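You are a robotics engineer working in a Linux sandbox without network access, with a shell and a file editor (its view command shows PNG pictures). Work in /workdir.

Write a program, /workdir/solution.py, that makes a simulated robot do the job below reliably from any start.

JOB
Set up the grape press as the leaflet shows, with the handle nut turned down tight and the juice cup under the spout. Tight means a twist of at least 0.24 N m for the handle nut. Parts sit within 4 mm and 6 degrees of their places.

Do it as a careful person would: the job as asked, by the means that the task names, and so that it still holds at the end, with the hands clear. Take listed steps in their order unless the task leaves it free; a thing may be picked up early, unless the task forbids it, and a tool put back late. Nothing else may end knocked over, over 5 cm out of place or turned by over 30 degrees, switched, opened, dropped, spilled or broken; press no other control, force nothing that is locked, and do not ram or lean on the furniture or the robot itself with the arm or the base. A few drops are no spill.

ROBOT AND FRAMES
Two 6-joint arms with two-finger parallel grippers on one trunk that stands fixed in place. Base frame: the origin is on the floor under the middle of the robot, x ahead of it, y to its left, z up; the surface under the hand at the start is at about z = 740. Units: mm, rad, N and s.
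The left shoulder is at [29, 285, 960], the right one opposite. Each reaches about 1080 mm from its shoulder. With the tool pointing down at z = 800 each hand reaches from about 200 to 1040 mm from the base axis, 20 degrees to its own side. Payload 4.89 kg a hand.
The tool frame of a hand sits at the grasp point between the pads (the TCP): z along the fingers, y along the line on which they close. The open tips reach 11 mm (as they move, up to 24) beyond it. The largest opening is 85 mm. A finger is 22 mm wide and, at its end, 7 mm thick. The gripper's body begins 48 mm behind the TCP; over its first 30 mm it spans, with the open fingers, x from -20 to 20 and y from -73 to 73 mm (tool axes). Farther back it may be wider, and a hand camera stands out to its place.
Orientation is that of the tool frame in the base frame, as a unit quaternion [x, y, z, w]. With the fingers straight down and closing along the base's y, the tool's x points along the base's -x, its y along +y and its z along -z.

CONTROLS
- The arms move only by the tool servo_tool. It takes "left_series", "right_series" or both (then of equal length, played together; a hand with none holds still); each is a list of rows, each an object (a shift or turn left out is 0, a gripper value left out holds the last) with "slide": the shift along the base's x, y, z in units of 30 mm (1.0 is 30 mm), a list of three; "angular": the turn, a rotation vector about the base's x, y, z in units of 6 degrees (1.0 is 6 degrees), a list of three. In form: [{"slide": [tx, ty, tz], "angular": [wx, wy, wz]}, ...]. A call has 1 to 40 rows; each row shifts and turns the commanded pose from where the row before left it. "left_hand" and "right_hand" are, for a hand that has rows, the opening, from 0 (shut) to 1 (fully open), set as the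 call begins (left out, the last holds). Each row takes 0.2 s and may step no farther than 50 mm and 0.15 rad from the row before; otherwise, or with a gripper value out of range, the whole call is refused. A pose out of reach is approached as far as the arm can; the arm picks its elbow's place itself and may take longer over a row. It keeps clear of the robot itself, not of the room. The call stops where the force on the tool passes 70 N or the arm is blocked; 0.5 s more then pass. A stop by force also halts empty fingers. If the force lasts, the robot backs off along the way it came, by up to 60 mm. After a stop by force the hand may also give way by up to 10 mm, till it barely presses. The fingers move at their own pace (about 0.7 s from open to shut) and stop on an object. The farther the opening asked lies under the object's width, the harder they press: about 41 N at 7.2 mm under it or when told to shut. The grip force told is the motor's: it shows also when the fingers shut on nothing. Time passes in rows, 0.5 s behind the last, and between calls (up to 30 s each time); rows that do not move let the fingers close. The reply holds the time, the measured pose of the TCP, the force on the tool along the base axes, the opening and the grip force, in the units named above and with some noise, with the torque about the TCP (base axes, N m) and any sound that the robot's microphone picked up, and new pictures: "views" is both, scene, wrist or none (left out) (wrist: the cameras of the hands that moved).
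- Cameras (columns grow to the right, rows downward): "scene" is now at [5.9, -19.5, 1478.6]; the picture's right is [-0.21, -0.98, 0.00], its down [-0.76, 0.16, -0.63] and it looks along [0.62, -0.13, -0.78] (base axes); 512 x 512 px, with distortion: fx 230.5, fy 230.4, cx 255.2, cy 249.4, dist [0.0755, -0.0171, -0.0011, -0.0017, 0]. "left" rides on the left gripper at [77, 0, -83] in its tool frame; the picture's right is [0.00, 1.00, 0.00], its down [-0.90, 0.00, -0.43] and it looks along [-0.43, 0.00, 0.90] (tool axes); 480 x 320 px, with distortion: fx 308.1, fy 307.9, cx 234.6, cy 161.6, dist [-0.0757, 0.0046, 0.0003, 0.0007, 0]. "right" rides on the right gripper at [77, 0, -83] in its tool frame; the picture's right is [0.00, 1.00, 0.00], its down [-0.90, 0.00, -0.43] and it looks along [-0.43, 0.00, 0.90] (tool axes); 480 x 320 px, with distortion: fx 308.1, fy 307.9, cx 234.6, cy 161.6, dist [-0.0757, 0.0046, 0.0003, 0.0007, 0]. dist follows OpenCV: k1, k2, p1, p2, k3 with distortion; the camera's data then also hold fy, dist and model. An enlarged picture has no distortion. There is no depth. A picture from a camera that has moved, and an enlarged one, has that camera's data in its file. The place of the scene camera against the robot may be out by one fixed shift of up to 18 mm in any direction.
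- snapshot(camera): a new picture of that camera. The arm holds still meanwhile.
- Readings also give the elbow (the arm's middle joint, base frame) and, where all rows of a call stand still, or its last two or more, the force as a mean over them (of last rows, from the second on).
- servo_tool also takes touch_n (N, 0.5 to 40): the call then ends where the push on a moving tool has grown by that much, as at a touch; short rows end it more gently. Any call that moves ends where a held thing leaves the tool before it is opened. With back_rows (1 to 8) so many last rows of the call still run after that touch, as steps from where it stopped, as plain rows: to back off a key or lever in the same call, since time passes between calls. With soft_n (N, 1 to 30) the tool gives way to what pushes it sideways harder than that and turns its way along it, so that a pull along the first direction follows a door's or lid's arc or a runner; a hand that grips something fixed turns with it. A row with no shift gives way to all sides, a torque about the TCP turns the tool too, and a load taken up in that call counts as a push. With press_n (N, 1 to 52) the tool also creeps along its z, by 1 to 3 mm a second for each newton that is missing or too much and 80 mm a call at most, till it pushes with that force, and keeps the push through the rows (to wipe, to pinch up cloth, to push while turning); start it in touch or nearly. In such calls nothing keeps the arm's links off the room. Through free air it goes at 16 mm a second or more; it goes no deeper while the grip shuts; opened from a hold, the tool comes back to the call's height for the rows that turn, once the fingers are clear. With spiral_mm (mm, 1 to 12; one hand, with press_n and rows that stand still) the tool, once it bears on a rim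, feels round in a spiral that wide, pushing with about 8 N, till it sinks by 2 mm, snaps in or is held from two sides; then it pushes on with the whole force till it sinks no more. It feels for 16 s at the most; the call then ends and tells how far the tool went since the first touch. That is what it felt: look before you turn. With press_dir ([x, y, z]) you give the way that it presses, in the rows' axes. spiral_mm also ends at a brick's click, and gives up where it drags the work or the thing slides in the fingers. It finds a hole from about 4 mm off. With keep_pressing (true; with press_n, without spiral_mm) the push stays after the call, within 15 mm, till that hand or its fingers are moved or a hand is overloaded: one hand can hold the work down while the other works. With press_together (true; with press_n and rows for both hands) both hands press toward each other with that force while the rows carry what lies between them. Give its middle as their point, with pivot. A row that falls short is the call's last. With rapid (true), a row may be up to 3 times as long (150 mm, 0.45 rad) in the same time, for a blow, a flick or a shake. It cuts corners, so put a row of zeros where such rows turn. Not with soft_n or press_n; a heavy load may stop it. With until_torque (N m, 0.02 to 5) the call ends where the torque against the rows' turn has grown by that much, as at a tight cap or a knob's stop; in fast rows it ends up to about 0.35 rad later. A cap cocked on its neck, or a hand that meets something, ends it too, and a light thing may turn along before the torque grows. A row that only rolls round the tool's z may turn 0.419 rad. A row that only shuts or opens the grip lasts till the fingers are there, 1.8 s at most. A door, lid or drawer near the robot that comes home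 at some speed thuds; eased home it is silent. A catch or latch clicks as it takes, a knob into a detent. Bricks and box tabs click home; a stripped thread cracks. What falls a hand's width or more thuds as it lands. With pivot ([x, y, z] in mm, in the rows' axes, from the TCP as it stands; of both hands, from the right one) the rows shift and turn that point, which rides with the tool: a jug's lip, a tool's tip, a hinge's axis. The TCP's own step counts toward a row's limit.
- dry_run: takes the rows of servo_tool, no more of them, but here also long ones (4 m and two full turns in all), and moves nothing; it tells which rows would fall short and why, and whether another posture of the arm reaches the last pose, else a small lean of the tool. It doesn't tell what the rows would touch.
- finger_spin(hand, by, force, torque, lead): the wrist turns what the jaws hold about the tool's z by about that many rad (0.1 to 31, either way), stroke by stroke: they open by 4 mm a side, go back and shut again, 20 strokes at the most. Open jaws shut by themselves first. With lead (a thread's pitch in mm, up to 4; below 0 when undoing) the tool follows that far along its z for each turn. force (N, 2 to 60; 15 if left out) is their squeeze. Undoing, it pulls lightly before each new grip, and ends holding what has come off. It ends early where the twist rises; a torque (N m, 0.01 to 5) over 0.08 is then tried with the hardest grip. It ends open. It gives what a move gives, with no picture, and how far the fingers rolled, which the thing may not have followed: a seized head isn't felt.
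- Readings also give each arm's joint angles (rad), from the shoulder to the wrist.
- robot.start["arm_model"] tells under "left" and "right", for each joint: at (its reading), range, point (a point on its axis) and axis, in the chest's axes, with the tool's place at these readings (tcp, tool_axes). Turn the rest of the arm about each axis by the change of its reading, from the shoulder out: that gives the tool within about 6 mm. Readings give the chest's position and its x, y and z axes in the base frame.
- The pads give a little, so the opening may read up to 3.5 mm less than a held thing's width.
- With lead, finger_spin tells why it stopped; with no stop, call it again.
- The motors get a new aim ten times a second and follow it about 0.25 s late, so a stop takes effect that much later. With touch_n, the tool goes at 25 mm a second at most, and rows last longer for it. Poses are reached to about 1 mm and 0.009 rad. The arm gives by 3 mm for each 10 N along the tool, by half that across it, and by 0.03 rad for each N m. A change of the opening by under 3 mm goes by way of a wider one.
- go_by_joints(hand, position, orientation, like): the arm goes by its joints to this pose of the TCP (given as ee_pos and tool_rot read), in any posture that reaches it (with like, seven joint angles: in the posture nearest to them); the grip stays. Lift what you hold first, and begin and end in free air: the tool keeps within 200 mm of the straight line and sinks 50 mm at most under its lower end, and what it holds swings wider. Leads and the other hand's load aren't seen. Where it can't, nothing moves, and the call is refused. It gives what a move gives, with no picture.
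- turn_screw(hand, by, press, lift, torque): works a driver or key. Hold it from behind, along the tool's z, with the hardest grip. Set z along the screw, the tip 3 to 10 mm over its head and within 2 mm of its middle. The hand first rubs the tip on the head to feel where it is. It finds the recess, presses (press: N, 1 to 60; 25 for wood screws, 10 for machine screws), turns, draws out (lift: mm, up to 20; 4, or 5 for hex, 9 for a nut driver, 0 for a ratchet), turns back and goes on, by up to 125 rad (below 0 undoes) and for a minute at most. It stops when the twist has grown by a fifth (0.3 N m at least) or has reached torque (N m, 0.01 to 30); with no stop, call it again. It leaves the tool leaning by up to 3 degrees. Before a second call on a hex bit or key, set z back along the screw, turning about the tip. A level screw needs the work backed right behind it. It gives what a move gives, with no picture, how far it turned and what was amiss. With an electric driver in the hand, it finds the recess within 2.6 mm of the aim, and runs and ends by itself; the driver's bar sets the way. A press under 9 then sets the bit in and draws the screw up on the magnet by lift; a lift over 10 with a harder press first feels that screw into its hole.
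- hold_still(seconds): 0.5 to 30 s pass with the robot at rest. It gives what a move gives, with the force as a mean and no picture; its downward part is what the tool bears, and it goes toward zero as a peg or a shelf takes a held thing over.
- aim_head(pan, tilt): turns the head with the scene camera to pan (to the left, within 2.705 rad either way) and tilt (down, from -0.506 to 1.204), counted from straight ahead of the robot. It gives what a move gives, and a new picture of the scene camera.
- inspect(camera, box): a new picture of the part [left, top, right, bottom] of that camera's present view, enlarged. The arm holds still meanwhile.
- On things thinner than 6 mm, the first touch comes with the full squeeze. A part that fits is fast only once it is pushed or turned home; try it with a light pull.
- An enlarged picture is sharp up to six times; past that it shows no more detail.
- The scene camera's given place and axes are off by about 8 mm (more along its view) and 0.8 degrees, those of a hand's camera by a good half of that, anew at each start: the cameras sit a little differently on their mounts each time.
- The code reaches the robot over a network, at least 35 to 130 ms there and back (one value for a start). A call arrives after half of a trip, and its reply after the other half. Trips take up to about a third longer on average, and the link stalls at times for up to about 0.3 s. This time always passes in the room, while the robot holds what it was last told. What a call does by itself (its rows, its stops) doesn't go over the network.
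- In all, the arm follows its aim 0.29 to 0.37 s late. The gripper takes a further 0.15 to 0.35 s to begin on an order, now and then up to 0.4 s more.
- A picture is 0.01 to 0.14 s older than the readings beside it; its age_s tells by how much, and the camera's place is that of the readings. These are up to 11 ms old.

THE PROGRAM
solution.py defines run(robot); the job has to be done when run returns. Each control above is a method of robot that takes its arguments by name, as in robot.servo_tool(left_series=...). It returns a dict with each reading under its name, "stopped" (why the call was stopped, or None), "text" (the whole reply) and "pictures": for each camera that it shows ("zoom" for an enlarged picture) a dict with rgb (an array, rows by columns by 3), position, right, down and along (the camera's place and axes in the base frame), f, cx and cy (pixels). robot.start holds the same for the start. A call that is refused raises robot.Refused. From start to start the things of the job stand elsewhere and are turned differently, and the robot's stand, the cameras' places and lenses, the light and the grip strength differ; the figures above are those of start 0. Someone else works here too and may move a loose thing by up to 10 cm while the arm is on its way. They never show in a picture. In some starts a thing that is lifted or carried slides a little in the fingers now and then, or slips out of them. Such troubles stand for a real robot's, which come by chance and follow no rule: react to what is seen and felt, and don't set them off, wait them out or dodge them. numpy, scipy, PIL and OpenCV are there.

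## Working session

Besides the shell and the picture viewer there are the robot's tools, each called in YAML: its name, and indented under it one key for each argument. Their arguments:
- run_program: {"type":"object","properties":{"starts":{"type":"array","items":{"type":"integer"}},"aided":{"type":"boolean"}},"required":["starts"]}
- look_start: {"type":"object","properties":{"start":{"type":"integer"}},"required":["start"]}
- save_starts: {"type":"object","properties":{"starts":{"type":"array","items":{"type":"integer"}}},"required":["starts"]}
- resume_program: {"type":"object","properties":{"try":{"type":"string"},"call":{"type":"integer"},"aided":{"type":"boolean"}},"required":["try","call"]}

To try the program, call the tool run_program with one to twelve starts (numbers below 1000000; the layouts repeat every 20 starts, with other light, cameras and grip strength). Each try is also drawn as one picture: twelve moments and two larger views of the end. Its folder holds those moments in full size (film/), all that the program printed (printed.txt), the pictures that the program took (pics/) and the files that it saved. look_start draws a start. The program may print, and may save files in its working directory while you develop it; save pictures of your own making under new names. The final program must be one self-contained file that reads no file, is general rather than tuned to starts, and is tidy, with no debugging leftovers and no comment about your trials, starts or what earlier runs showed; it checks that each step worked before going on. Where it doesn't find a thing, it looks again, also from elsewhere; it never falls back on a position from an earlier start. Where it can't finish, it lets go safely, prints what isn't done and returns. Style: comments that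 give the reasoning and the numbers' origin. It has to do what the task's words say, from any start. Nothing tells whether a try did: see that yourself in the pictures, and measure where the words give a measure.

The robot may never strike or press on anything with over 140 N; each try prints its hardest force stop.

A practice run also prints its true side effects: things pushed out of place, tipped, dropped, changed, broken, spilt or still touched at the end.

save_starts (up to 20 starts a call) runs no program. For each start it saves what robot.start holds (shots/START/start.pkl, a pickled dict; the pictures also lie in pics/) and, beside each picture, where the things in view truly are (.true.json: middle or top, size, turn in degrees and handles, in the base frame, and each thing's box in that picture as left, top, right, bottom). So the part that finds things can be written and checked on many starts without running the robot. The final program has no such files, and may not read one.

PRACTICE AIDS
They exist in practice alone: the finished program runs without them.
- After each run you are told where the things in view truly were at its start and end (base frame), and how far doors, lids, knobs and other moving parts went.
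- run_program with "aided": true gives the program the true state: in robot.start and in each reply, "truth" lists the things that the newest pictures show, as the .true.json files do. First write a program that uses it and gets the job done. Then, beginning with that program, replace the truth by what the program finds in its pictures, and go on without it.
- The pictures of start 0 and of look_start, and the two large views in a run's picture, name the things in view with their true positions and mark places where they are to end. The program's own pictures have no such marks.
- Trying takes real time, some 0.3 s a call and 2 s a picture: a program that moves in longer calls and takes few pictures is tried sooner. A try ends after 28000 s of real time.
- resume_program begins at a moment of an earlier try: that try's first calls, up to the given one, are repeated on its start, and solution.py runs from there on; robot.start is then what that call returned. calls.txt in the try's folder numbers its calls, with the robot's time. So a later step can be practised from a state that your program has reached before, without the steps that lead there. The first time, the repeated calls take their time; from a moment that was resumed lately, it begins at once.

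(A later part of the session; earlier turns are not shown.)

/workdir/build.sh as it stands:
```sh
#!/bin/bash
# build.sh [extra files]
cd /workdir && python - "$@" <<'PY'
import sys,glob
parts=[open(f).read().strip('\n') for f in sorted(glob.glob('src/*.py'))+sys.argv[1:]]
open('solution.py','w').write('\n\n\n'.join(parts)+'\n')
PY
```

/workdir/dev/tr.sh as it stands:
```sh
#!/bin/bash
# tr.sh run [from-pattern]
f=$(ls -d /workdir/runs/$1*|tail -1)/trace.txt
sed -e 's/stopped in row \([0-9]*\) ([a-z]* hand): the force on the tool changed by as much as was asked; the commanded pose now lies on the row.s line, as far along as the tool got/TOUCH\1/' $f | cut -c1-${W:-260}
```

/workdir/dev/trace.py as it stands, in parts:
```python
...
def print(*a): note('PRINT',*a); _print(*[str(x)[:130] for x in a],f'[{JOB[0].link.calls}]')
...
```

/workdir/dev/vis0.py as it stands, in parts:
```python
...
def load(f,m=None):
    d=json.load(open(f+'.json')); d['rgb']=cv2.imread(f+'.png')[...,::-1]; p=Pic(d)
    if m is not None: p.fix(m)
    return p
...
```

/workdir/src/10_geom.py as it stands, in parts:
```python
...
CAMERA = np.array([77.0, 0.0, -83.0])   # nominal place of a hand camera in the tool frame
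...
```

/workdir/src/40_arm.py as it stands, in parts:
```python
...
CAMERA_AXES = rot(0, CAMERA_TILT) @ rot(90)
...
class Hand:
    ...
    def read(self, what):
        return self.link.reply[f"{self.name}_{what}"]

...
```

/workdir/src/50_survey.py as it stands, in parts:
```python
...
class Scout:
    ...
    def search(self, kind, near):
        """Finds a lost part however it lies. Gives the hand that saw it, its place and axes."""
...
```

run_program:
  starts: [209,6,210]
  aided: true

```text
start 209: the program ran to its end; ended at 48 s after 31 calls; force stops 0; side effects: none; picture: runs/037_start209/film.png
truly, at the start (base frame, mm): strainer disc middle [530.0, 169.0, 752.0], turned 102.0 degrees; pressing plate middle [579.0, -322.0, 771.0], turned 91.0 degrees; oak spacer middle [544.0, -74.0, 755.0], turned -178.0 degrees; oak spacer middle [533.0, -2.0, 755.0], turned -14.0 degrees; thrust washer middle [492.0, -149.0, 744.0], turned 87.0 degrees; oak stave middle [647.0, 111.0, 801.0], turned -167.0 degrees; oak stave middle [686.0, 119.0, 801.0], turned -167.0 degrees; oak stave middle [725.0, 128.0, 801.0], turned -167.0 degrees; oak stave middle [764.0, 137.0, 801.0], turned -167.0 degrees; oak stave middle [803.0, 145.0, 801.0], turned -167.0 degrees; oak stave middle [658.0, 60.0, 801.0], turned -167.0 degrees; oak stave middle [697.0, 68.0, 801.0], turned -167.0 degrees; oak stave middle [736.0, 77.0, 801.0], turned -167.0 degrees; oak stave middle [775.0, 86.0, 801.0], turned -167.0 degrees; oak stave middle [814.0, 95.0, 801.0], turned -167.0 degrees; basket hoop middle [746.0, -298.0, 751.0], turned -106.0 degrees
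truly, at the end (base frame, mm): strainer disc middle [530.0, 169.0, 752.0], turned 102.0 degrees; pressing plate middle [579.0, -322.0, 771.0], turned 91.0 degrees; oak spacer middle [544.0, -74.0, 755.0], turned -178.0 degrees; oak spacer middle [533.0, -2.0, 755.0], turned -14.0 degrees; thrust washer middle [492.0, -149.0, 744.0], turned 87.0 degrees; oak stave middle [647.0, 111.0, 801.0], turned -167.0 degrees; oak stave middle [686.0, 119.0, 801.0], turned -167.0 degrees; oak stave middle [725.0, 128.0, 801.0], turned -167.0 degrees; oak stave middle [764.0, 137.0, 801.0], turned -167.0 degrees; oak stave middle [803.0, 145.0, 801.0], turned -167.0 degrees; oak stave middle [658.0, 60.0, 801.0], turned -167.0 degrees; oak stave middle [697.0, 68.0, 801.0], turned -167.0 degrees; oak stave middle [736.0, 77.0, 801.0], turned -167.0 degrees; oak stave middle [775.0, 86.0, 801.0], turned -167.0 degrees; oak stave middle [814.0, 95.0, 801.0], turned -167.0 degrees; basket hoop middle [746.0, -298.0, 751.0], turned -106.0 degrees
left old [-0.4 -0.4  0.1] new [-0.3 -0.2  0.7] cam [ 0.1 -0.1  0.7] res 0.46 sd [0.7 0.7 1.8]
right old [ 3.1 -0.5 -5. ] new [ 0.3 -0.5  0.3] cam [-2.9 -0.1  5.2] res 0.4 sd [0.6 0.7 1.8]
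[array([729.8, -90. , 740.8]), array([730.2, -90.4, 740.8])] [np.float64(-3.2), np.float64(-17.4)]

start 6: the program ran to its end; ended at 50 s after 31 calls; force stops 0; side effects: none; picture: runs/037_start6/film.png
truly, at the start (base frame, mm): strainer disc middle [503.0, 263.0, 752.0], turned 91.0 degrees; pressing plate middle [607.0, -216.0, 771.0], turned 106.0 degrees; oak spacer middle [509.0, 126.0, 755.0], turned -17.0 degrees; oak spacer middle [551.0, 41.0, 755.0], turned 90.0 degrees; thrust washer middle [520.0, -33.0, 744.0], turned -55.0 degrees; oak stave middle [624.0, 282.0, 801.0], turned -173.0 degrees; oak stave middle [663.0, 287.0, 801.0], turned -173.0 degrees; oak stave middle [703.0, 292.0, 801.0], turned -173.0 degrees; oak stave middle [743.0, 296.0, 801.0], turned -173.0 degrees; oak stave middle [782.0, 301.0, 801.0], turned -173.0 degrees; oak stave middle [630.0, 231.0, 801.0], turned -173.0 degrees; oak stave middle [669.0, 235.0, 801.0], turned -173.0 degrees; oak stave middle [709.0, 240.0, 801.0], turned -173.0 degrees; oak stave middle [749.0, 245.0, 801.0], turned -173.0 degrees; oak stave middle [789.0, 249.0, 801.0], turned -173.0 degrees; basket hoop middle [759.0, -190.0, 751.0], turned 96.0 degrees
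truly, at the end (base frame, mm): strainer disc middle [503.0, 263.0, 752.0], turned 91.0 degrees; pressing plate middle [607.0, -216.0, 771.0], turned 106.0 degrees; oak spacer middle [509.0, 126.0, 755.0], turned -17.0 degrees; oak spacer middle [551.0, 41.0, 755.0], turned 90.0 degrees; thrust washer middle [520.0, -33.0, 744.0], turned -55.0 degrees; oak stave middle [624.0, 282.0, 801.0], turned -173.0 degrees; oak stave middle [663.0, 287.0, 801.0], turned -173.0 degrees; oak stave middle [703.0, 292.0, 801.0], turned -173.0 degrees; oak stave middle [743.0, 296.0, 801.0], turned -173.0 degrees; oak stave middle [782.0, 301.0, 801.0], turned -173.0 degrees; oak stave middle [630.0, 231.0, 801.0], turned -173.0 degrees; oak stave middle [669.0, 235.0, 801.0], turned -173.0 degrees; oak stave middle [709.0, 240.0, 801.0], turned -173.0 degrees; oak stave middle [749.0, 245.0, 801.0], turned -173.0 degrees; oak stave middle [789.0, 249.0, 801.0], turned -173.0 degrees; basket hoop middle [759.0, -190.0, 751.0], turned 96.0 degrees
left old [ 1.3  0.  -1.4] new [0.5 0.1 0.4] cam [-0.7 -0.1  1.6] res 0.19 sd [0.7 0.7 1.8]
right old [0.1 0.9 0.6] new [-0.1  0.8  1.2] cam [-0.2  0.   0.5] res 0.47 sd [0.7 0.7 1.8]
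[array([730.4,  10.1, 740.4]), array([730. ,  10.8, 740.9])] [np.float64(-12.7), np.float64(11.4)]

start 210: the program ran to its end; ended at 49 s after 31 calls; force stops 0; side effects: none; picture: runs/037_start210/film.png
truly, at the start (base frame, mm): strainer disc middle [598.0, 153.0, 752.0], turned -101.0 degrees; pressing plate middle [648.0, -319.0, 771.0], turned 175.0 degrees; oak spacer middle [865.0, 245.0, 755.0], turned 120.0 degrees; oak spacer middle [614.0, -58.0, 755.0], turned 90.0 degrees; thrust washer middle [538.0, -355.0, 744.0], turned 117.0 degrees; oak stave middle [695.0, 151.0, 801.0], turned -180.0 degrees; oak stave middle [735.0, 151.0, 801.0], turned -180.0 degrees; oak stave middle [775.0, 151.0, 801.0], turned -180.0 degrees; oak stave middle [815.0, 151.0, 801.0], turned -180.0 degrees; oak stave middle [855.0, 151.0, 801.0], turned -180.0 degrees; oak stave middle [695.0, 99.0, 801.0], turned -180.0 degrees; oak stave middle [735.0, 99.0, 801.0], turned -180.0 degrees; oak stave middle [775.0, 99.0, 801.0], turned -180.0 degrees; oak stave middle [815.0, 99.0, 801.0], turned -180.0 degrees; oak stave middle [855.0, 99.0, 801.0], turned -180.0 degrees; basket hoop middle [804.0, -371.0, 751.0], turned 175.0 degrees
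truly, at the end (base frame, mm): strainer disc middle [598.0, 153.0, 752.0], turned -101.0 degrees; pressing plate middle [648.0, -319.0, 771.0], turned 175.0 degrees; oak spacer middle [865.0, 245.0, 755.0], turned 120.0 degrees; oak spacer middle [614.0, -58.0, 755.0], turned 90.0 degrees; thrust washer middle [538.0, -355.0, 744.0], turned 117.0 degrees; oak stave middle [695.0, 151.0, 801.0], turned -180.0 degrees; oak stave middle [735.0, 151.0, 801.0], turned -180.0 degrees; oak stave middle [775.0, 151.0, 801.0], turned -180.0 degrees; oak stave middle [815.0, 151.0, 801.0], turned -180.0 degrees; oak stave middle [855.0, 151.0, 801.0], turned -180.0 degrees; oak stave middle [695.0, 99.0, 801.0], turned -180.0 degrees; oak stave middle [735.0, 99.0, 801.0], turned -180.0 degrees; oak stave middle [775.0, 99.0, 801.0], turned -180.0 degrees; oak stave middle [815.0, 99.0, 801.0], turned -180.0 degrees; oak stave middle [855.0, 99.0, 801.0], turned -180.0 degrees; basket hoop middle [804.0, -371.0, 751.0], turned 175.0 degrees
left old [-0.4 -0.3  0. ] new [-0.6 -0.1  0.9] cam [-0.1  0.   0.9] res 0.33 sd [0.7 0.7 1.8]
right old [ 0.4 -0.6  0.7] new [ 0.1 -0.7  1.1] cam [-0.1 -0.1  0.4] res 0.22 sd [0.6 0.7 1.8]
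[array([779.6, -89.9, 741.1]), array([780.6, -90.1, 740.8])] [np.float64(-0.9), np.float64(5.8)]
```

save_starts:
  starts: [300,301,302,303,304,305,306,307,308,309,310,311,312,313,314,315,316,317,318,319]

```text
shots/300: start.pkl, pics/000_scene.true.json, pics/000_right.true.json, pics/000_left.true.json
shots/301: start.pkl, pics/000_scene.true.json, pics/000_right.true.json, pics/000_left.true.json
shots/302: start.pkl, pics/000_scene.true.json, pics/000_right.true.json, pics/000_left.true.json
shots/303: start.pkl, pics/000_scene.true.json, pics/000_right.true.json, pics/000_left.true.json
shots/304: start.pkl, pics/000_scene.true.json, pics/000_right.true.json, pics/000_left.true.json
shots/305: start.pkl, pics/000_scene.true.json, pics/000_right.true.json, pics/000_left.true.json
shots/306: start.pkl, pics/000_scene.true.json, pics/000_right.true.json, pics/000_left.true.json
shots/307: start.pkl, pics/000_scene.true.json, pics/000_right.true.json, pics/000_left.true.json
shots/308: start.pkl, pics/000_scene.true.json, pics/000_right.true.json, pics/000_left.true.json
shots/309: start.pkl, pics/000_scene.true.json, pics/000_right.true.json, pics/000_left.true.json
shots/310: start.pkl, pics/000_scene.true.json, pics/000_right.true.json, pics/000_left.true.json
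shots/311: start.pkl, pics/000_scene.true.json, pics/000_right.true.json, pics/000_left.true.json
shots/312: start.pkl, pics/000_scene.true.json, pics/000_right.true.json, pics/000_left.true.json
shots/313: start.pkl, pics/000_scene.true.json, pics/000_right.true.json, pics/000_left.true.json
shots/314: start.pkl, pics/000_scene.true.json, pics/000_right.true.json, pics/000_left.true.json
shots/315: start.pkl, pics/000_scene.true.json, pics/000_right.true.json, pics/000_left.true.json
shots/316: start.pkl, pics/000_scene.true.json, pics/000_right.true.json, pics/000_left.true.json
shots/317: start.pkl, pics/000_scene.true.json, pics/000_right.true.json, pics/000_left.true.json
shots/318: start.pkl, pics/000_scene.true.json, pics/000_right.true.json, pics/000_left.true.json
shots/319: start.pkl, pics/000_scene.true.json, pics/000_right.true.json, pics/000_left.true.json
```

```bash
cd /workdir && cat > tmp/t2.py <<'EOF'
exec(open('dev/lib.py').read())
for s in range(300,320):
    st=pickle.load(open(f'shots/{s}/start.pkl','rb')); o=[]
    for n in ('left','right'):
        R=Rotation.from_quat(st[n+'_tool_rot']).as_matrix(); p=st['pictures'][n]
        a=Rotation.from_matrix((R@CAMERA_AXES).T@np.array([p['right'],p['down'],p['along']]).T).magnitude()*57.3
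        o.append(f"{(R.T@(np.array(p['position'])-st[n+'_ee_pos'])-CAMERA).round(0).astype(int)} {a:.1f} f{p['f']:.0f} m{np.mean(p['rgb']):.0f}")
    print(s,*o,np.round(st['chest position']).astype(int))
EOF
python tmp/t2.py
```

```text
300 [0 0 0] 0.0 f308 m140 [-1  0 -1] 0.0 f308 m137 [  0   0 960]
301 [ 0 -1  0] 0.1 f308 m163 [ 0 -1 -1] 0.1 f308 m134 [  0   0 960]
302 [0 0 0] 0.1 f308 m136 [-1  0  0] 0.1 f308 m119 [  0   0 960]
303 [0 0 0] 0.1 f308 m149 [-1  0 -1] 0.1 f308 m151 [  0   0 960]
304 [0 0 0] 0.1 f308 m159 [ 0 -1 -1] 0.1 f308 m127 [  0   0 960]
305 [0 0 0] 0.1 f308 m116 [ 0  0 -1] 0.1 f308 m99 [  0   0 960]
306 [0 0 0] 0.0 f308 m119 [-1  0 -1] 0.0 f308 m123 [  0   0 960]
307 [0 0 0] 0.1 f308 m118 [ 0 -1 -1] 0.1 f308 m113 [  0   0 960]
308 [0 0 0] 0.1 f308 m108 [-1  0 -1] 0.1 f308 m84 [  0   0 960]
309 [0 1 0] 0.1 f308 m114 [ 0  0 -1] 0.1 f308 m133 [  0   0 960]
310 [-1  0  0] 0.1 f308 m131 [ 0  1 -1] 0.0 f308 m102 [  0   0 960]
311 [-1  0  0] 0.1 f308 m129 [ 0  1 -1] 0.1 f308 m142 [  0   0 960]
312 [-1  0  0] 0.1 f308 m153 [ 0  0 -1] 0.1 f308 m137 [  0   0 960]
313 [0 0 0] 0.1 f308 m136 [0 1 0] 0.1 f308 m121 [  0   0 960]
314 [0 1 0] 0.1 f308 m106 [0 0 0] 0.1 f308 m116 [  0   0 960]
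315 [-1  0  0] 0.1 f308 m121 [ 0  1 -1] 0.1 f308 m116 [  0   0 960]
316 [0 0 0] 0.1 f308 m127 [-1  0 -1] 0.2 f308 m124 [  0   0 960]
317 [0 0 0] 0.0 f308 m129 [ 0  0 -1] 0.1 f308 m120 [  0   0 960]
318 [0 0 0] 0.1 f308 m84 [-1 -1 -1] 0.1 f308 m116 [  0   0 960]
319 [0 0 0] 0.1 f308 m101 [ 0  0 -1] 0.1 f308 m101 [  0   0 960]
```

```bash
cd /workdir && grep -H "left the tool" runs/0{1,2}[0-5]_*/trace.txt runs/03[34]_*/trace.txt runs/01[6-9]*/trace.txt 2>/dev/null| sed -e 's/runs.//; s/.trace.txt//; s/STOP stopped in//; s/the held thing left the tool; the commanded pose is now the measured one//' | cut -c1-130; echo; W=170 dev/tr.sh 034_start203 | sed -n '/\[6[0-9] /,/\[12[0-9] /p' | grep -v "lyin+\|find 1.5" | head -24
```

```text
012_start0:stopped in row 9 (right hand): 
012_start0:<run_path>.Trouble: the right arm was stopped on its way: stopped in row 9 (right hand): 
020_start0:[74 t156]  row 8 (left hand):  {} [-122.  -261.3  193.2] [ 0.3 -0.2  0.2] 0.00
021_start13:[317 t626]  row 7 (right hand):  {} [  38.3 -201.8  167.5] [ 1.9 -1.2 -1.2] 0.00
021_start13:[369 t726]  row 7 (left hand):  {} [ 25.7 343.2 176.7] [ 0.7  1.1 -1.4] 0.10
021_start5:[74 t173]  row 19 (left hand):  {} [ -8.6 -19.9 257.8] [0.3 0.2 1.2] 0.00
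023_start13:[88 t212]  row 17 (right hand):  {} [  9.3  50.1 187.1] [-1.1  1.8  2.8] 0.20
023_start14:[286 t594]  row 14 (right hand):  {} [  43.3 -126.   254.5] [ 0.4 -1.4 -1.6] 0.10
023_start20:[53 t121]  row 8 (left hand):  {} [-191.7  240.4  185.1] [-1.4  0.8  0.3] 0.40
033_start102:[54 t131]  row 9 (left hand):  {} [-193.3  161.   223. ] [-0.5  0.8  0.6] 0.20
033_start102:[323 t733]  row 7 (right hand):  {} [-214.    55.1  173.9] [ 0.7  0.7 -0.7] 0.00
034_start200:[282 t626]  row 17 (right hand):  {} [-71.5  30.1 255.8] [-0.8 -1.  -0.1] 0.10
034_start204:[255 t558]  row 1 (right hand):  {'right_hand': 0.0} None [ 0.4 -0.8  0.5] 0.00
034_start206:[159 t376]  row 16 (left hand):  {} [-35.6  48.2 184. ] [-0.3  0.   1.8] 0.20
034_start206:[177 t445]  row 11 (left hand):  {} [ 74.1 175.7 209.2] [-0.3 -0.4 -0.1] 0.00
034_start206:[351 t879]  row 12 (left hand):  {} [-199.4  103.9  257.8] [-0.9  0.5  1. ] 0.10
034_start209:[308 t630]  row 16 (right hand):  {} [  4.6 -70.1 257.6] [ 0.4  0.2 -0.7] 0.30
016_start2:[247 p54 t483] TROUBLE the right arm was stopped on its way: stopped in row 14 (right hand):  [  35.1 -187.8  287.5    
016_start2:[307 p63 t588] TROUBLE the right arm was stopped on its way: stopped in row 10 (right hand):  [-202.4 -262.8  273.4  -1
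016_start5:[271 p60 t527] TROUBLE the right arm was stopped on its way: stopped in row 12 (right hand):  [-214.5   24.5  283.9   2
016_start5:[303 p66 t578] TROUBLE the right arm was stopped on its way: stopped in row 1 (right hand):  [-202.7  -43.    53.8    9

[61 t151] hold r strainer disc shift [ 0.4  -0.14  0.05] turn [-0.16  0.36 -0.  ] q 0.76  truth None
[68 t169] lowered strainer disc 0.13 calls 7 [ 1.9 -0.4  6.7] 37.80
[72 t178] grasp pressing plate shift [-0.  0.  0.] yaw 0 q 0.90 truth None
[82 t197] hold r pressing plate shift [ 0.87 -0.12  0.89] turn [ 0.1   0.05 -0.  ] q 0.09  truth None
[84 t204] TOUCH {'touch_n': 8} [-138.  -243.5   30.7] [ 0.3 -1.1 -1.6] 24.80
[85 t204] setdown pressing plate pose [ 532.2 -430.7  825.2  -20.7   41.6    0.2] part [ 1.  -0.3 30.7] tilt 0.76
[87 t208] PRINT pressing plate: it sits askew in the fingers
[96 t223] lying pressing plate q 0.92 mid [ 486.5 -417.1  780. ] tilt 13.04 truth None None
[104 t261] pinch right pressing plate lean 15 spin 0 pose [ 489.5 -416.9  806.3  -22.7    2.1   -1.6]
[105 t263] width 25.40
[108 t272] TOUCH {'touch_n': 8} [-138.2 -243.2   -0.7] [ 0.  -0.2 -1.3] 25.40
[109 t272] setdown pressing plate pose [ 538.5 -432.7  797.   -19.6   14.9    0. ] part [ 0.88  0.03 -0.72] tilt 0.14
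[111 t276] PRINT pressing plate: it lay at [ 480. -415.  750.], tipped by 13 degrees
[120 t292] lying pressing plate q 0.95 mid [ 541.1 -434.5  770.9] tilt 0.19 truth None None
```

```bash
cd /workdir && python dev/show.py '034_start203' '^\[(72|82|85|96) .*(grasp|hold|setdown|lying) ' 4 2 1
```

```text
4
```

View /workdir/tmp/a.png

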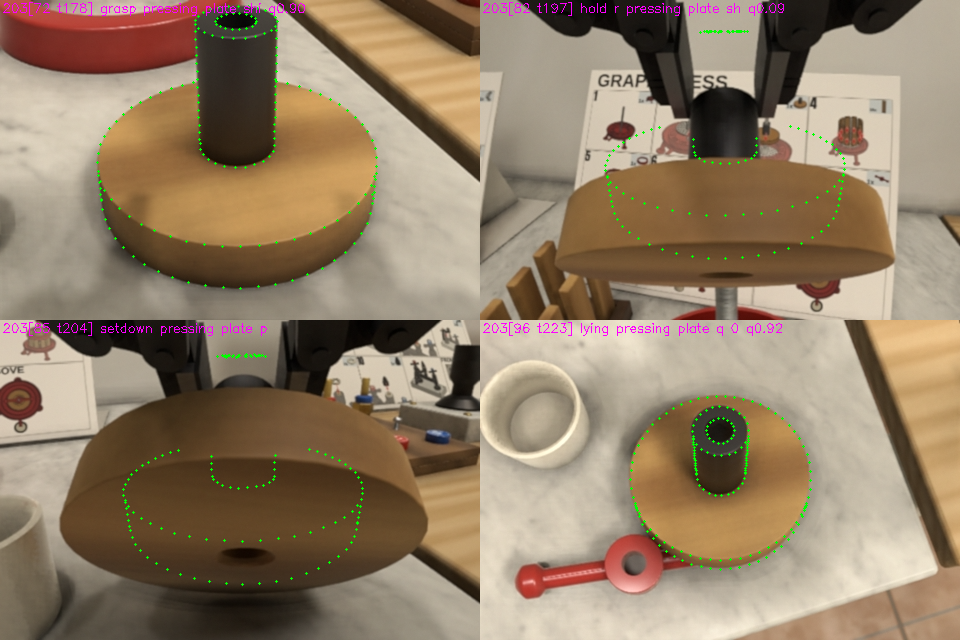

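```bash
cd /workdir && python - <<'EOF'
import glob,re,numpy as np,collections
rows=[];n=collections.Counter()
for f in sorted(glob.glob('runs/02[0-5]_*/trace.txt')+glob.glob('runs/03[34]_*/trace.txt')):
    for l in open(f):
        m=re.search(r'hold (.) ([a-z ]+) shift \[([^\]]*)\] turn \[([^\]]*)\] q ([\d.]+)',l)
        if m:
            s=np.array(m[3].split(),float); t=np.array(m[4].split(),float); q=float(m[5]); n[m[2]]+=1
            if abs(s[2])>3.5 or abs(s[0])>5 or abs(t[1])>4 or q<0.55: print(f.split('/')[1],l.split()[0],m[2],s.round(),t.round(),q)
print(n)
EOF
```

```text
020_start0 [181 oak stave [ 6.  0. -5.] [ 0. -3. -0.] 1.0
020_start0 [241 oak stave [ 6.  0. -6.] [ 0. -3.  0.] 0.98
020_start0 [252 oak stave [-6. -1.  4.] [-0.  4.  0.] 0.93
020_start0 [328 oak stave [ 3. -0. -4.] [ 0. -1.  0.] 1.0
020_start0 [351 basket hoop [2. 2. 6.] [ 4. -1.  0.] 0.68
020_start2 [126 oak stave [ 6.  0. -6.] [ 0. -3.  0.] 0.98
020_start2 [140 oak stave [-7. -1.  3.] [-0.  4.  0.] 0.98
020_start2 [196 oak stave [ 0.  0. -4.] [0. 1. 0.] 0.94
020_start2 [214 oak stave [ 6. -0. -6.] [ 0. -3. -0.] 0.98
020_start2 [226 oak stave [-6. -0.  2.] [-0.  3. -0.] 1.0
020_start2 [309 basket hoop [2. 1. 1.] [ 0. -1.  0.] 0.38
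020_start2 [315 basket hoop [-1.  1.  0.] [ 1.  4. -0.] 0.44
020_start4 [210 oak stave [ 6.  0. -6.] [ 0. -3. -0.] 0.95
020_start4 [340 thrust washer [-1.  0.  1.] [ 0.  4. -0.] 0.93
021_start1 [139 oak stave [-1. -0. -4.] [-0.  0. -0.] 0.79
021_start1 [246 oak stave [ 0. -0. -5.] [-0. -0. -0.] 0.92
021_start1 [301 basket hoop [2. 2. 5.] [ 5. -1. -0.] 0.84
021_start10 [124 oak stave [ 7. -2. -8.] [-1. -4.  0.] 0.85
021_start10 [157 oak stave [-8.  1.  9.] [1. 5. 0.] 0.85
021_start10 [211 oak stave [ 2. -0. -4.] [-0. -1.  0.] 1.0
021_start10 [389 oak stave [ -0.   2. -10.] [ 1.  0. -0.] 0.33
021_start13 [300 oak stave [ 0.  0. -4.] [ 0. -0. -0.] 1.0
021_start13 [334 basket hoop [2. 2. 8.] [ 6. -0.  0.] 0.79
021_start3 [54 strainer disc [ 2.  0. -5.] [-0. -0.  0.] 0.85
021_start3 [177 oak stave [-0.  1. -4.] [ 0. -0. -0.] 0.94
021_start3 [340 handle nut [ 0.  0. -2.] [ 0. -0.  0.] 0.48
021_start7 [209 oak stave [ 4.  0. -5.] [-0. -3. -0.] 0.98
021_start7 [259 oak stave [-7.  1.  8.] [1. 4. 0.] 0.93
023_start13 [107 oak stave [ 0.  0. -6.] [-0. -0.  0.] 1.0
023_start13 [126 oak stave [-1.  0. -4.] [-0.  0. -0.] 1.0
023_start13 [167 oak stave [ 4.  0. -6.] [-0. -3. -0.] 1.0
023_start13 [292 basket hoop [3. 2. 8.] [ 6. -1. -0.] 0.85
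023_start14 [300 basket hoop [4. 1. 6.] [ 6. -1. -0.] 0.89
023_start20 [294 basket hoop [2. 2. 7.] [ 6. -0. -0.] 0.83
023_start25 [272 basket hoop [2. 1. 7.] [ 6. -0.  0.] 0.88
023_start33 [285 basket hoop [2. 1. 5.] [5. 0. 0.] 0.73
025_start41 [283 basket hoop [3. 2. 7.] [ 6. -0. -0.] 0.85
025_start45 [269 basket hoop [2. 2. 6.] [ 6. -1. -0.] 0.83
025_start53 [264 basket hoop [2. 2. 6.] [ 5. -1. -0.] 0.82
025_start73 [277 basket hoop [2. 2. 7.] [ 6. -0. -0.] 0.84
033_start107 [205 oak stave [-1. -0. -4.] [-0.  0.  0.] 1.0
033_start107 [304 thrust washer [ 1. -0. -5.] [-0.  0.  0.] 0.78
033_start115 [260 oak stave [ 2.  0. -5.] [-0. -1.  0.] 1.0
033_start115 [280 basket hoop [3. 2. 5.] [ 5. -0. -0.] 0.86
034_start200 [213 oak stave [-0. -0. -4.] [ 0.  0. -0.] 1.0
034_start200 [265 basket hoop [2. 2. 7.] [ 6. -1.  0.] 0.88
034_start201 [258 basket hoop [1. 2. 6.] [ 6. -0. -0.] 0.82
034_start203 [82 pressing plate [ 1. -0.  1.] [ 0.  0. -0.] 0.09
034_start203 [304 oak stave [-5. -0. -0.] [-0.  3. -0.] 1.0
034_start203 [321 basket hoop [3. 1. 4.] [ 4. -0.  0.] 0.86
034_start204 [221 oak stave [ 3. -0. -8.] [ 0. -1. -0.] 1.0
034_start204 [277 basket hoop [2. 2. 6.] [ 6. -1.  0.] 0.79
034_start208 [298 basket hoop [3. 1. 6.] [ 5. -0. -0.] 0.77
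034_start209 [147 oak stave [ 52.  -0. -38.] [ -0. -31.  -0.] 0.0
Counter({'oak stave': 330, 'basket hoop': 62, 'oak spacer': 62, 'strainer disc': 33, 'pressing plate': 33, 'thrust washer': 29, 'handle nut': 29})
```

```bash
cd /workdir && ./build.sh && awk 'length>100{print FILENAME":"FNR": "$0}' solution.py; grep -n -i "start\b\|trial\|run[s ]\|tested\|seen in\|earlier" solution.py | grep "#\|\"\"\"" | cut -c1-140; ./build.sh dev/trace.py
```

```text
813:    # The left shoulder's place and the links' lengths, from robot.start["arm_model"].
995:        """Sets the opening; the fingers take up to 1.4 s to start and to get there."""
1266:        self.check_rack()       # seen in part, it can be mistaken by one row of slots
```

run_program:
  starts: [305,308,311,312,313,314,316,317,318]

```text
start 305: the program ran to its end; ended at 1038 s after 448 calls; force stops 0; side effects: none; picture: runs/039_start305/film.png
truly, at the start (base frame, mm): strainer disc middle [634.0, 219.0, 752.0], turned 103.0 degrees; pressing plate middle [705.0, -265.0, 771.0], turned 90.0 degrees; oak spacer middle [629.0, 115.0, 755.0], turned 72.0 degrees; oak spacer middle [608.0, -10.0, 755.0], turned 155.0 degrees; thrust washer middle [626.0, -82.0, 744.0], turned 147.0 degrees; oak stave middle [750.0, 213.0, 801.0], turned 168.0 degrees; oak stave middle [789.0, 205.0, 801.0], turned 168.0 degrees; oak stave middle [828.0, 196.0, 801.0], turned 168.0 degrees; oak stave middle [867.0, 188.0, 801.0], turned 168.0 degrees; oak stave middle [906.0, 180.0, 801.0], turned 168.0 degrees; oak stave middle [739.0, 162.0, 801.0], turned 168.0 degrees; oak stave middle [778.0, 154.0, 801.0], turned 168.0 degrees; oak stave middle [817.0, 145.0, 801.0], turned 168.0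 degrees; oak stave middle [856.0, 137.0, 801.0], turned 168.0 degrees; oak stave middle [895.0, 129.0, 801.0], turned 168.0 degrees; basket hoop middle [863.0, -245.0, 751.0], turned 108.0 degrees
truly, at the end (base frame, mm): pressing plate middle [830.0, -40.0, 855.0], turned 110.0 degrees; oak spacer middle [830.0, -40.0, 931.0], turned 62.0 degrees; oak spacer middle [830.0, -40.0, 901.0], turned 145.0 degrees; oak stave middle [886.0, -58.0, 855.0], turned -108.0 degrees; oak stave middle [886.0, -22.0, 855.0], turned 108.0 degrees; oak stave middle [796.0, 8.0, 855.0], turned -144.0 degrees; oak stave middle [830.0, 19.0, 855.0], turned 180.0 degrees; oak stave middle [796.0, -88.0, 855.0], turned 144.0 degrees; oak stave middle [864.0, -88.0, 855.0], turned -144.0 degrees; oak stave middle [774.0, -22.0, 855.0], turned -108.0 degrees; oak stave middle [830.0, -99.0, 855.0], turned -180.0 degrees; oak stave middle [774.0, -58.0, 855.0], turned 108.0 degrees; oak stave middle [864.0, 8.0, 855.0], turned 144.0 degrees; basket hoop middle [829.0, -41.0, 901.0], turned 122.0 degrees; juice cup middle [705.0, -40.0, 761.0], turned 52.0 degrees; handle nut middle [830.0, -40.0, 965.0], turned -20.0 degrees
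The handle nut holds 0.75 N m. [422]
The press is set up. [447]

start 308: the program ran to its end; ended at 407 s after 168 calls; force stops 0; side effects: none; picture: runs/039_start308/film.png
truly, at the start (base frame, mm): strainer disc middle [653.0, 214.0, 752.0], turned 174.0 degrees; pressing plate middle [708.0, -287.0, 771.0], turned 78.0 degrees; oak spacer middle [656.0, 108.0, 755.0], turned -178.0 degrees; oak spacer middle [611.0, 36.0, 755.0], turned -69.0 degrees; thrust washer middle [668.0, -84.0, 744.0], turned 111.0 degrees; oak stave middle [762.0, 167.0, 801.0], turned -168.0 degrees; oak stave middle [802.0, 176.0, 801.0], turned -168.0 degrees; oak stave middle [841.0, 184.0, 801.0], turned -168.0 degrees; oak stave middle [880.0, 192.0, 801.0], turned -168.0 degrees; oak stave middle [919.0, 200.0, 801.0], turned -168.0 degrees; oak stave middle [773.0, 116.0, 801.0], turned -168.0 degrees; oak stave middle [812.0, 125.0, 801.0], turned -168.0 degrees; oak stave middle [851.0, 133.0, 801.0], turned -168.0 degrees; oak stave middle [891.0, 141.0, 801.0], turned -168.0 degrees; basket hoop middle [879.0, -256.0, 751.0], turned 99.0 degrees; juice cup middle [724.0, -166.0, 761.0], turned 125.0 degrees
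truly, at the end (base frame, mm): strainer disc middle [652.0, 214.0, 752.0], turned -175.0 degrees; pressing plate middle [708.0, -287.0, 771.0], turned 78.0 degrees; oak spacer middle [656.0, 108.0, 755.0], turned -178.0 degrees; oak spacer middle [611.0, 36.0, 755.0], turned -69.0 degrees; thrust washer middle [668.0, -84.0, 744.0], turned 111.0 degrees; oak stave middle [762.0, 167.0, 801.0], turned -168.0 degrees; oak stave middle [802.0, 176.0, 801.0], turned -168.0 degrees; oak stave middle [841.0, 184.0, 801.0], turned -168.0 degrees; oak stave middle [880.0, 192.0, 801.0], turned -168.0 degrees; oak stave middle [919.0, 200.0, 801.0], turned -168.0 degrees; oak stave middle [773.0, 116.0, 801.0], turned -168.0 degrees; oak stave middle [812.0, 125.0, 801.0], turned -168.0 degrees; oak stave middle [851.0, 133.0, 801.0], turned -168.0 degrees; oak stave middle [891.0, 141.0, 801.0], turned -168.0 degrees; oak stave middle [930.0, 149.0, 801.0], turned -168.0 degrees; basket hoop middle [879.0, -256.0, 751.0], turned 99.0 degrees
strainer disc: it is not where it was seen [46]
strainer disc: it stops 165 mm over its seat [80]
strainer disc: it sits askew in the fingers [89]
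strainer disc: it is not where it was seen [100]
strainer disc: it is not where it was seen [111]
strainer disc: it is not where it was seen [122]
strainer disc: it is not where it was seen [133]
strainer disc: it is not where it was seen [144]
strainer disc: it is not where it was seen [155]
strainer disc: it is not where it was seen [166]
Stopped: 10 tries with the strainer disc failed. Not done: strainer, pressing plate, staves, hoop, spacers, washer, handle nut, cu [167]

start 311: the program ran to its end; ended at 1026 s after 496 calls; force stops 0; side effects: none; picture: runs/039_start311/film.png
truly, at the start (base frame, mm): strainer disc middle [489.0, 137.0, 752.0], turned 175.0 degrees; pressing plate middle [561.0, -323.0, 771.0], turned 106.0 degrees; oak spacer middle [464.0, 32.0, 755.0], turned 115.0 degrees; oak spacer middle [488.0, -59.0, 755.0], turned 104.0 degrees; thrust washer middle [438.0, -138.0, 744.0], turned 20.0 degrees; oak stave middle [588.0, 197.0, 801.0], turned 178.0 degrees; oak stave middle [628.0, 195.0, 801.0], turned 178.0 degrees; oak stave middle [668.0, 194.0, 801.0], turned 178.0 degrees; oak stave middle [708.0, 192.0, 801.0], turned 178.0 degrees; oak stave middle [748.0, 191.0, 801.0], turned 178.0 degrees; oak stave middle [586.0, 145.0, 801.0], turned 178.0 degrees; oak stave middle [626.0, 144.0, 801.0], turned 178.0 degrees; oak stave middle [666.0, 142.0, 801.0], turned 178.0 degrees; oak stave middle [706.0, 140.0, 801.0], turned 178.0 degrees; oak stave middle [746.0, 139.0, 801.0], turned 178.0 degrees; basket hoop middle [715.0, -317.0, 751.0], turned 85.0 degrees
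truly, at the end (base frame, mm): strainer disc middle [681.0, -90.0, 812.0], turned 165.0 degrees; pressing plate middle [680.0, -90.0, 855.0], turned 125.0 degrees; oak spacer middle [680.0, -91.0, 901.0], turned 95.0 degrees; oak spacer middle [680.0, -91.0, 931.0], turned 94.0 degrees; oak stave middle [646.0, -43.0, 855.0], turned -144.0 degrees; oak stave middle [624.0, -108.0, 855.0], turned 108.0 degrees; oak stave middle [680.0, -149.0, 855.0], turned -180.0 degrees; oak stave middle [645.0, -137.0, 855.0], turned 144.0 degrees; oak stave middle [715.0, -138.0, 855.0], turned -144.0 degrees; oak stave middle [624.0, -72.0, 855.0], turned -108.0 degrees; oak stave middle [736.0, -72.0, 855.0], turned -72.0 degrees; basket hoop middle [680.0, -92.0, 901.0], turned 100.0 degrees; juice cup middle [555.0, -90.0, 761.0], turned 89.0 degrees; handle nut middle [680.0, -90.0, 965.0], turned -20.0 degrees; beech pusher middle [575.0, 500.0, 796.0], turned 90.0 degrees; white worm middle [470.0, 576.0, 766.0], turned 90.0 degrees
The handle nut holds 0.78 N m. [477]
The press is set up. [495]

start 312: the program ran to its end; ended at 1063 s after 493 calls; force stops 0; side effects: none; picture: runs/039_start312/film.png
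truly, at the start (base frame, mm): strainer disc middle [587.0, 209.0, 752.0], turned 86.0 degrees; pressing plate middle [645.0, -289.0, 771.0], turned 96.0 degrees; oak spacer middle [581.0, 113.0, 755.0], turned 81.0 degrees; oak spacer middle [567.0, 5.0, 755.0], turned -83.0 degrees; thrust washer middle [609.0, -61.0, 744.0], turned 18.0 degrees; oak stave middle [715.0, 261.0, 801.0], turned 155.0 degrees; oak stave middle [751.0, 244.0, 801.0], turned 155.0 degrees; oak stave middle [787.0, 227.0, 801.0], turned 155.0 degrees; oak stave middle [824.0, 211.0, 801.0], turned 155.0 degrees; oak stave middle [860.0, 194.0, 801.0], turned 155.0 degrees; oak stave middle [693.0, 214.0, 801.0], turned 155.0 degrees; oak stave middle [729.0, 197.0, 801.0], turned 155.0 degrees; oak stave middle [766.0, 180.0, 801.0], turned 155.0 degrees; oak stave middle [802.0, 163.0, 801.0], turned 155.0 degrees; oak stave middle [838.0, 147.0, 801.0], turned 155.0 degrees; basket hoop middle [846.0, -255.0, 751.0], turned 90.0 degrees
truly, at the end (base frame, mm): strainer disc middle [780.0, -41.0, 812.0], turned 80.0 degrees; pressing plate middle [780.0, -39.0, 855.0], turned 115.0 degrees; oak spacer middle [780.0, -40.0, 931.0], turned 61.0 degrees; oak spacer middle [779.0, -40.0, 901.0], turned -83.0 degrees; thrust washer middle [781.0, -40.0, 950.0], turned 18.0 degrees; oak stave middle [815.0, -88.0, 855.0], turned -144.0 degrees; oak stave middle [836.0, -22.0, 855.0], turned 108.0 degrees; oak stave middle [724.0, -58.0, 855.0], turned 108.0 degrees; oak stave middle [780.0, 19.0, 855.0], turned 180.0 degrees; oak stave middle [746.0, -88.0, 855.0], turned 144.0 degrees; oak stave middle [724.0, -22.0, 855.0], turned 72.0 degrees; oak stave middle [745.0, 8.0, 855.0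], turned -144.0 degrees; oak stave middle [780.0, -99.0, 855.0], turned -180.0 degrees; oak stave middle [814.0, 8.0, 855.0], turned 144.0 degrees; basket hoop middle [779.0, -41.0, 901.0], turned 106.0 degrees; juice cup middle [655.0, -40.0, 761.0], turned 105.0 degrees
oak spacer: it is not where it was seen [281]
The handle nut holds 0.70 N m. [474]
The press is set up. [492]

start 313: the program ran to its end; ended at 1032 s after 489 calls; force stops 0; side effects: none; picture: runs/039_start313/film.png
truly, at the start (base frame, mm): strainer disc middle [616.0, 216.0, 752.0], turned 134.0 degrees; pressing plate middle [714.0, -206.0, 771.0], turned 84.0 degrees; oak spacer middle [854.0, 352.0, 755.0], turned -110.0 degrees; oak spacer middle [585.0, 59.0, 755.0], turned -151.0 degrees; thrust washer middle [616.0, -37.0, 744.0], turned 45.0 degrees; oak stave middle [726.0, 265.0, 801.0], turned 175.0 degrees; oak stave middle [766.0, 261.0, 801.0], turned 175.0 degrees; oak stave middle [806.0, 257.0, 801.0], turned 175.0 degrees; oak stave middle [846.0, 253.0, 801.0], turned 175.0 degrees; oak stave middle [886.0, 249.0, 801.0], turned 175.0 degrees; oak stave middle [721.0, 213.0, 801.0], turned 175.0 degrees; oak stave middle [761.0, 209.0, 801.0], turned 175.0 degrees; oak stave middle [801.0, 205.0, 801.0], turned 175.0 degrees; oak stave middle [841.0, 201.0, 801.0], turned 175.0 degrees; oak stave middle [881.0, 198.0, 801.0], turned 175.0 degrees; basket hoop middle [865.0, -189.0, 751.0], turned 81.0 degrees
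truly, at the end (base frame, mm): pressing plate middle [830.0, 9.0, 855.0], turned 104.0 degrees; oak spacer middle [831.0, 10.0, 931.0], turned -130.0 degrees; oak spacer middle [830.0, 10.0, 901.0], turned -162.0 degrees; thrust washer middle [830.0, 9.0, 950.0], turned 54.0 degrees; oak stave middle [865.0, -38.0, 855.0], turned -144.0 degrees; oak stave middle [886.0, 28.0, 855.0], turned 108.0 degrees; oak stave middle [774.0, -8.0, 855.0], turned 108.0 degrees; oak stave middle [865.0, 58.0, 855.0], turned 144.0 degrees; oak stave middle [795.0, -38.0, 855.0], turned 144.0 degrees; oak stave middle [774.0, 28.0, 855.0], turned -108.0 degrees; oak stave middle [795.0, 58.0, 855.0], turned -144.0 degrees; oak stave middle [830.0, -49.0, 855.0], turned 180.0 degrees; oak stave middle [830.0, 69.0, 855.0], turned 180.0 degrees; basket hoop middle [829.0, 10.0, 901.0], turned 86.0 degrees; juice cup middle [705.0, 11.0, 761.0], turned 105.0 degrees; handle nut middle [830.0, 10.0, 965.0], turned -60.0 degrees
The handle nut holds 0.70 N m. [469]
The press is set up. [488]

start 314: the program ran to its end; ended at 1042 s after 470 calls; force stops 0; side effects: none; picture: runs/039_start314/film.png
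truly, at the start (base frame, mm): strainer disc middle [571.0, 46.0, 752.0], turned 90.0 degrees; pressing plate middle [661.0, -409.0, 771.0], turned 86.0 degrees; oak spacer middle [608.0, -61.0, 755.0], turned 100.0 degrees; oak spacer middle [606.0, -148.0, 755.0], turned 64.0 degrees; thrust washer middle [596.0, -242.0, 744.0], turned -1.0 degrees; oak stave middle [725.0, 28.0, 801.0], turned 171.0 degrees; oak stave middle [764.0, 21.0, 801.0], turned 171.0 degrees; oak stave middle [804.0, 15.0, 801.0], turned 171.0 degrees; oak stave middle [843.0, 9.0, 801.0], turned 171.0 degrees; oak stave middle [883.0, 3.0, 801.0], turned 171.0 degrees; oak stave middle [717.0, -24.0, 801.0], turned 171.0 degrees; oak stave middle [756.0, -30.0, 801.0], turned 171.0 degrees; oak stave middle [796.0, -36.0, 801.0], turned 171.0 degrees; oak stave middle [835.0, -42.0, 801.0], turned 171.0 degrees; oak stave middle [875.0, -48.0, 801.0], turned 171.0 degrees; basket hoop middle [848.0, -394.0, 751.0], turned 86.0 degrees
truly, at the end (base frame, mm): strainer disc middle [780.0, -190.0, 812.0], turned 70.0 degrees; pressing plate middle [780.0, -190.0, 855.0], turned 110.0 degrees; oak spacer middle [780.0, -190.0, 931.0], turned 67.0 degrees; oak spacer middle [780.0, -191.0, 901.0], turned 64.0 degrees; thrust washer middle [779.0, -190.0, 950.0], turned 39.0 degrees; oak stave middle [724.0, -208.0, 855.0], turned 108.0 degrees; oak stave middle [724.0, -172.0, 855.0], turned -108.0 degrees; oak stave middle [745.0, -237.0, 855.0], turned 144.0 degrees; oak stave middle [746.0, -142.0, 855.0], turned -144.0 degrees; oak stave middle [836.0, -172.0, 855.0], turned 108.0 degrees; oak stave middle [814.0, -238.0, 855.0], turned -144.0 degrees; oak stave middle [780.0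, -131.0, 855.0], turned 180.0 degrees; basket hoop middle [780.0, -191.0, 901.0], turned 104.0 degrees; juice cup middle [655.0, -190.0, 761.0], turned 81.0 degrees; handle nut middle [780.0, -190.0, 965.0], turned -27.0 degrees; white worm middle [570.0, 476.0, 766.0], turned 90.0 degrees
oak spacer: the fingers have closed on less than they held [283]
The handle nut holds 0.59 N m. [451]
The press is set up. [469]

start 316: the program ran to its end; ended at 1060 s after 485 calls; force stops 0; side effects: none; picture: runs/039_start316/film.png
truly, at the start (base frame, mm): strainer disc middle [464.0, 103.0, 752.0], turned -12.0 degrees; pressing plate middle [563.0, -356.0, 771.0], turned 92.0 degrees; oak spacer middle [460.0, 1.0, 755.0], turned 95.0 degrees; oak spacer middle [442.0, -107.0, 755.0], turned 64.0 degrees; thrust washer middle [518.0, -105.0, 744.0], turned -86.0 degrees; oak stave middle [627.0, 172.0, 801.0], turned 144.0 degrees; oak stave middle [660.0, 148.0, 801.0], turned 144.0 degrees; oak stave middle [692.0, 125.0, 801.0], turned 144.0 degrees; oak stave middle [724.0, 101.0, 801.0], turned 144.0 degrees; oak stave middle [757.0, 78.0, 801.0], turned 144.0 degrees; oak stave middle [597.0, 130.0, 801.0], turned 144.0 degrees; oak stave middle [629.0, 106.0, 801.0], turned 144.0 degrees; oak stave middle [661.0, 83.0, 801.0], turned 144.0 degrees; oak stave middle [694.0, 59.0, 801.0], turned 144.0 degrees; oak stave middle [726.0, 36.0, 801.0], turned 144.0 degrees; basket hoop middle [720.0, -354.0, 751.0], turned 91.0 degrees
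truly, at the end (base frame, mm): strainer disc middle [681.0, -140.0, 812.0], turned -17.0 degrees; pressing plate middle [681.0, -140.0, 855.0], turned 107.0 degrees; oak spacer middle [680.0, -140.0, 931.0], turned 75.0 degrees; oak spacer middle [680.0, -140.0, 901.0], turned 53.0 degrees; thrust washer middle [680.0, -140.0, 950.0], turned -66.0 degrees; oak stave middle [735.0, -158.0, 855.0], turned -108.0 degrees; oak stave middle [645.0, -92.0, 855.0], turned -144.0 degrees; oak stave middle [680.0, -199.0, 855.0], turned -180.0 degrees; oak stave middle [680.0, -81.0, 855.0], turned 180.0 degrees; oak stave middle [646.0, -188.0, 855.0], turned 144.0 degrees; oak stave middle [714.0, -187.0, 855.0], turned -144.0 degrees; oak stave middle [624.0, -122.0, 855.0], turned -108.0 degrees; oak stave middle [735.0, -122.0, 855.0], turned 108.0 degrees; oak stave middle [624.0, -158.0, 855.0], turned 108.0 degrees; oak stave middle [715.0, -93.0, 855.0], turned 144.0 degrees; basket hoop middle [678.0, -140.0, 902.0], turned 105.0 degrees
The handle nut holds 0.63 N m. [458]
The press is set up. [484]

start 317: the program ran to its end; ended at 1081 s after 500 calls; force stops 0; side effects: none; picture: runs/039_start317/film.png
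truly, at the start (base frame, mm): strainer disc middle [594.0, 261.0, 752.0], turned 41.0 degrees; pressing plate middle [647.0, -215.0, 771.0], turned 99.0 degrees; oak spacer middle [619.0, -23.0, 755.0], turned -89.0 degrees; oak spacer middle [591.0, 56.0, 755.0], turned 101.0 degrees; thrust washer middle [611.0, 139.0, 744.0], turned -129.0 degrees; oak stave middle [719.0, 290.0, 801.0], turned 167.0 degrees; oak stave middle [758.0, 281.0, 801.0], turned 167.0 degrees; oak stave middle [797.0, 272.0, 801.0], turned 167.0 degrees; oak stave middle [836.0, 264.0, 801.0], turned 167.0 degrees; oak stave middle [875.0, 255.0, 801.0], turned 167.0 degrees; oak stave middle [708.0, 239.0, 801.0], turned 167.0 degrees; oak stave middle [747.0, 230.0, 801.0], turned 167.0 degrees; oak stave middle [786.0, 222.0, 801.0], turned 167.0 degrees; oak stave middle [825.0, 213.0, 801.0], turned 167.0 degrees; oak stave middle [864.0, 204.0, 801.0], turned 167.0 degrees; basket hoop middle [822.0, -183.0, 751.0], turned 98.0 degrees
truly, at the end (base frame, mm): pressing plate middle [780.0, 11.0, 855.0], turned 117.0 degrees; oak spacer middle [781.0, 10.0, 931.0], turned -39.0 degrees; oak spacer middle [780.0, 10.0, 901.0], turned 90.0 degrees; oak stave middle [815.0, -38.0, 855.0], turned -144.0 degrees; oak stave middle [745.0, 58.0, 855.0], turned -144.0 degrees; oak stave middle [836.0, 28.0, 855.0], turned 108.0 degrees; oak stave middle [745.0, -38.0, 855.0], turned 144.0 degrees; oak stave middle [814.0, 58.0, 855.0], turned 144.0 degrees; oak stave middle [836.0, -8.0, 855.0], turned -108.0 degrees; oak stave middle [724.0, 29.0, 855.0], turned 72.0 degrees; oak stave middle [724.0, -8.0, 855.0], turned 108.0 degrees; oak stave middle [780.0, -49.0, 855.0],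 turned 180.0 degrees; basket hoop middle [780.0, 9.0, 901.0], turned 103.0 degrees; juice cup middle [654.0, 10.0, 761.0], turned 94.0 degrees; handle nut middle [780.0, 10.0, 965.0], turned 162.0 degrees; swan spout middle [595.0, -462.0, 753.0], turned 153.0 degrees
oak stave: the right arm has no clear way to [ 809.  -42. 1038.] [115]
oak stave: the right arm has no clear way to [ 809.  -42. 1038.] [117]
oak stave: the right arm has no clear way to [ 809.  -42. 1038.] [119]
oak stave: the fingers have closed on less than they held [233]
The handle nut holds 0.58 N m. [467]
juice cup: it is not where it was seen [469]
The press is set up. [499]

start 318: the program ran to its end; ended at 1070 s after 464 calls; force stops 0; side effects: none; picture: runs/039_start318/film.png
truly, at the start (base frame, mm): strainer disc middle [423.0, 180.0, 752.0], turned 89.0 degrees; pressing plate middle [494.0, -327.0, 771.0], turned 85.0 degrees; oak spacer middle [490.0, 54.0, 755.0], turned -106.0 degrees; oak spacer middle [423.0, -60.0, 755.0], turned 86.0 degrees; thrust washer middle [400.0, -145.0, 744.0], turned 157.0 degrees; oak stave middle [535.0, 183.0, 801.0], turned -179.0 degrees; oak stave middle [575.0, 183.0, 801.0], turned -179.0 degrees; oak stave middle [615.0, 184.0, 801.0], turned -179.0 degrees; oak stave middle [655.0, 185.0, 801.0], turned -179.0 degrees; oak stave middle [695.0, 186.0, 801.0], turned -179.0 degrees; oak stave middle [536.0, 131.0, 801.0], turned -179.0 degrees; oak stave middle [576.0, 131.0, 801.0], turned -179.0 degrees; oak stave middle [616.0, 132.0, 801.0], turned -179.0 degrees; oak stave middle [656.0, 133.0, 801.0], turned -179.0 degrees; oak stave middle [696.0, 134.0, 801.0], turned -179.0 degrees; basket hoop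 middle [649.0, -299.0, 751.0], turned 170.0 degrees
truly, at the end (base frame, mm): pressing plate middle [629.0, -90.0, 855.0], turned 96.0 degrees; oak spacer middle [629.0, -90.0, 931.0], turned -126.0 degrees; oak spacer middle [630.0, -90.0, 901.0], turned 76.0 degrees; thrust washer middle [629.0, -89.0, 950.0], turned 177.0 degrees; oak stave middle [665.0, -138.0, 855.0], turned -144.0 degrees; oak stave middle [574.0, -72.0, 855.0], turned -108.0 degrees; oak stave middle [686.0, -72.0, 855.0], turned -72.0 degrees; oak stave middle [574.0, -108.0, 855.0], turned -72.0 degrees; oak stave middle [664.0, -42.0, 855.0], turned 144.0 degrees; oak stave middle [595.0, -42.0, 855.0], turned -144.0 degrees; oak stave middle [630.0, -149.0, 855.0], turned -180.0 degrees; oak stave middle [595.0, -137.0, 855.0], turned 144.0 degrees; basket hoop middle [629.0, -91.0, 901.0], turned -173.0 degrees; juice cup middle [504.0, -90.0, 761.0], turned -16.0 degrees; handle nut middle [630.0, -90.0, 965.0], turned -18.0 degrees; beech pusher middle [525.0, 500.0, 796.0], turned 90.0 degrees
The handle nut holds 0.67 N m. [445]
The press is set up. [463]
```

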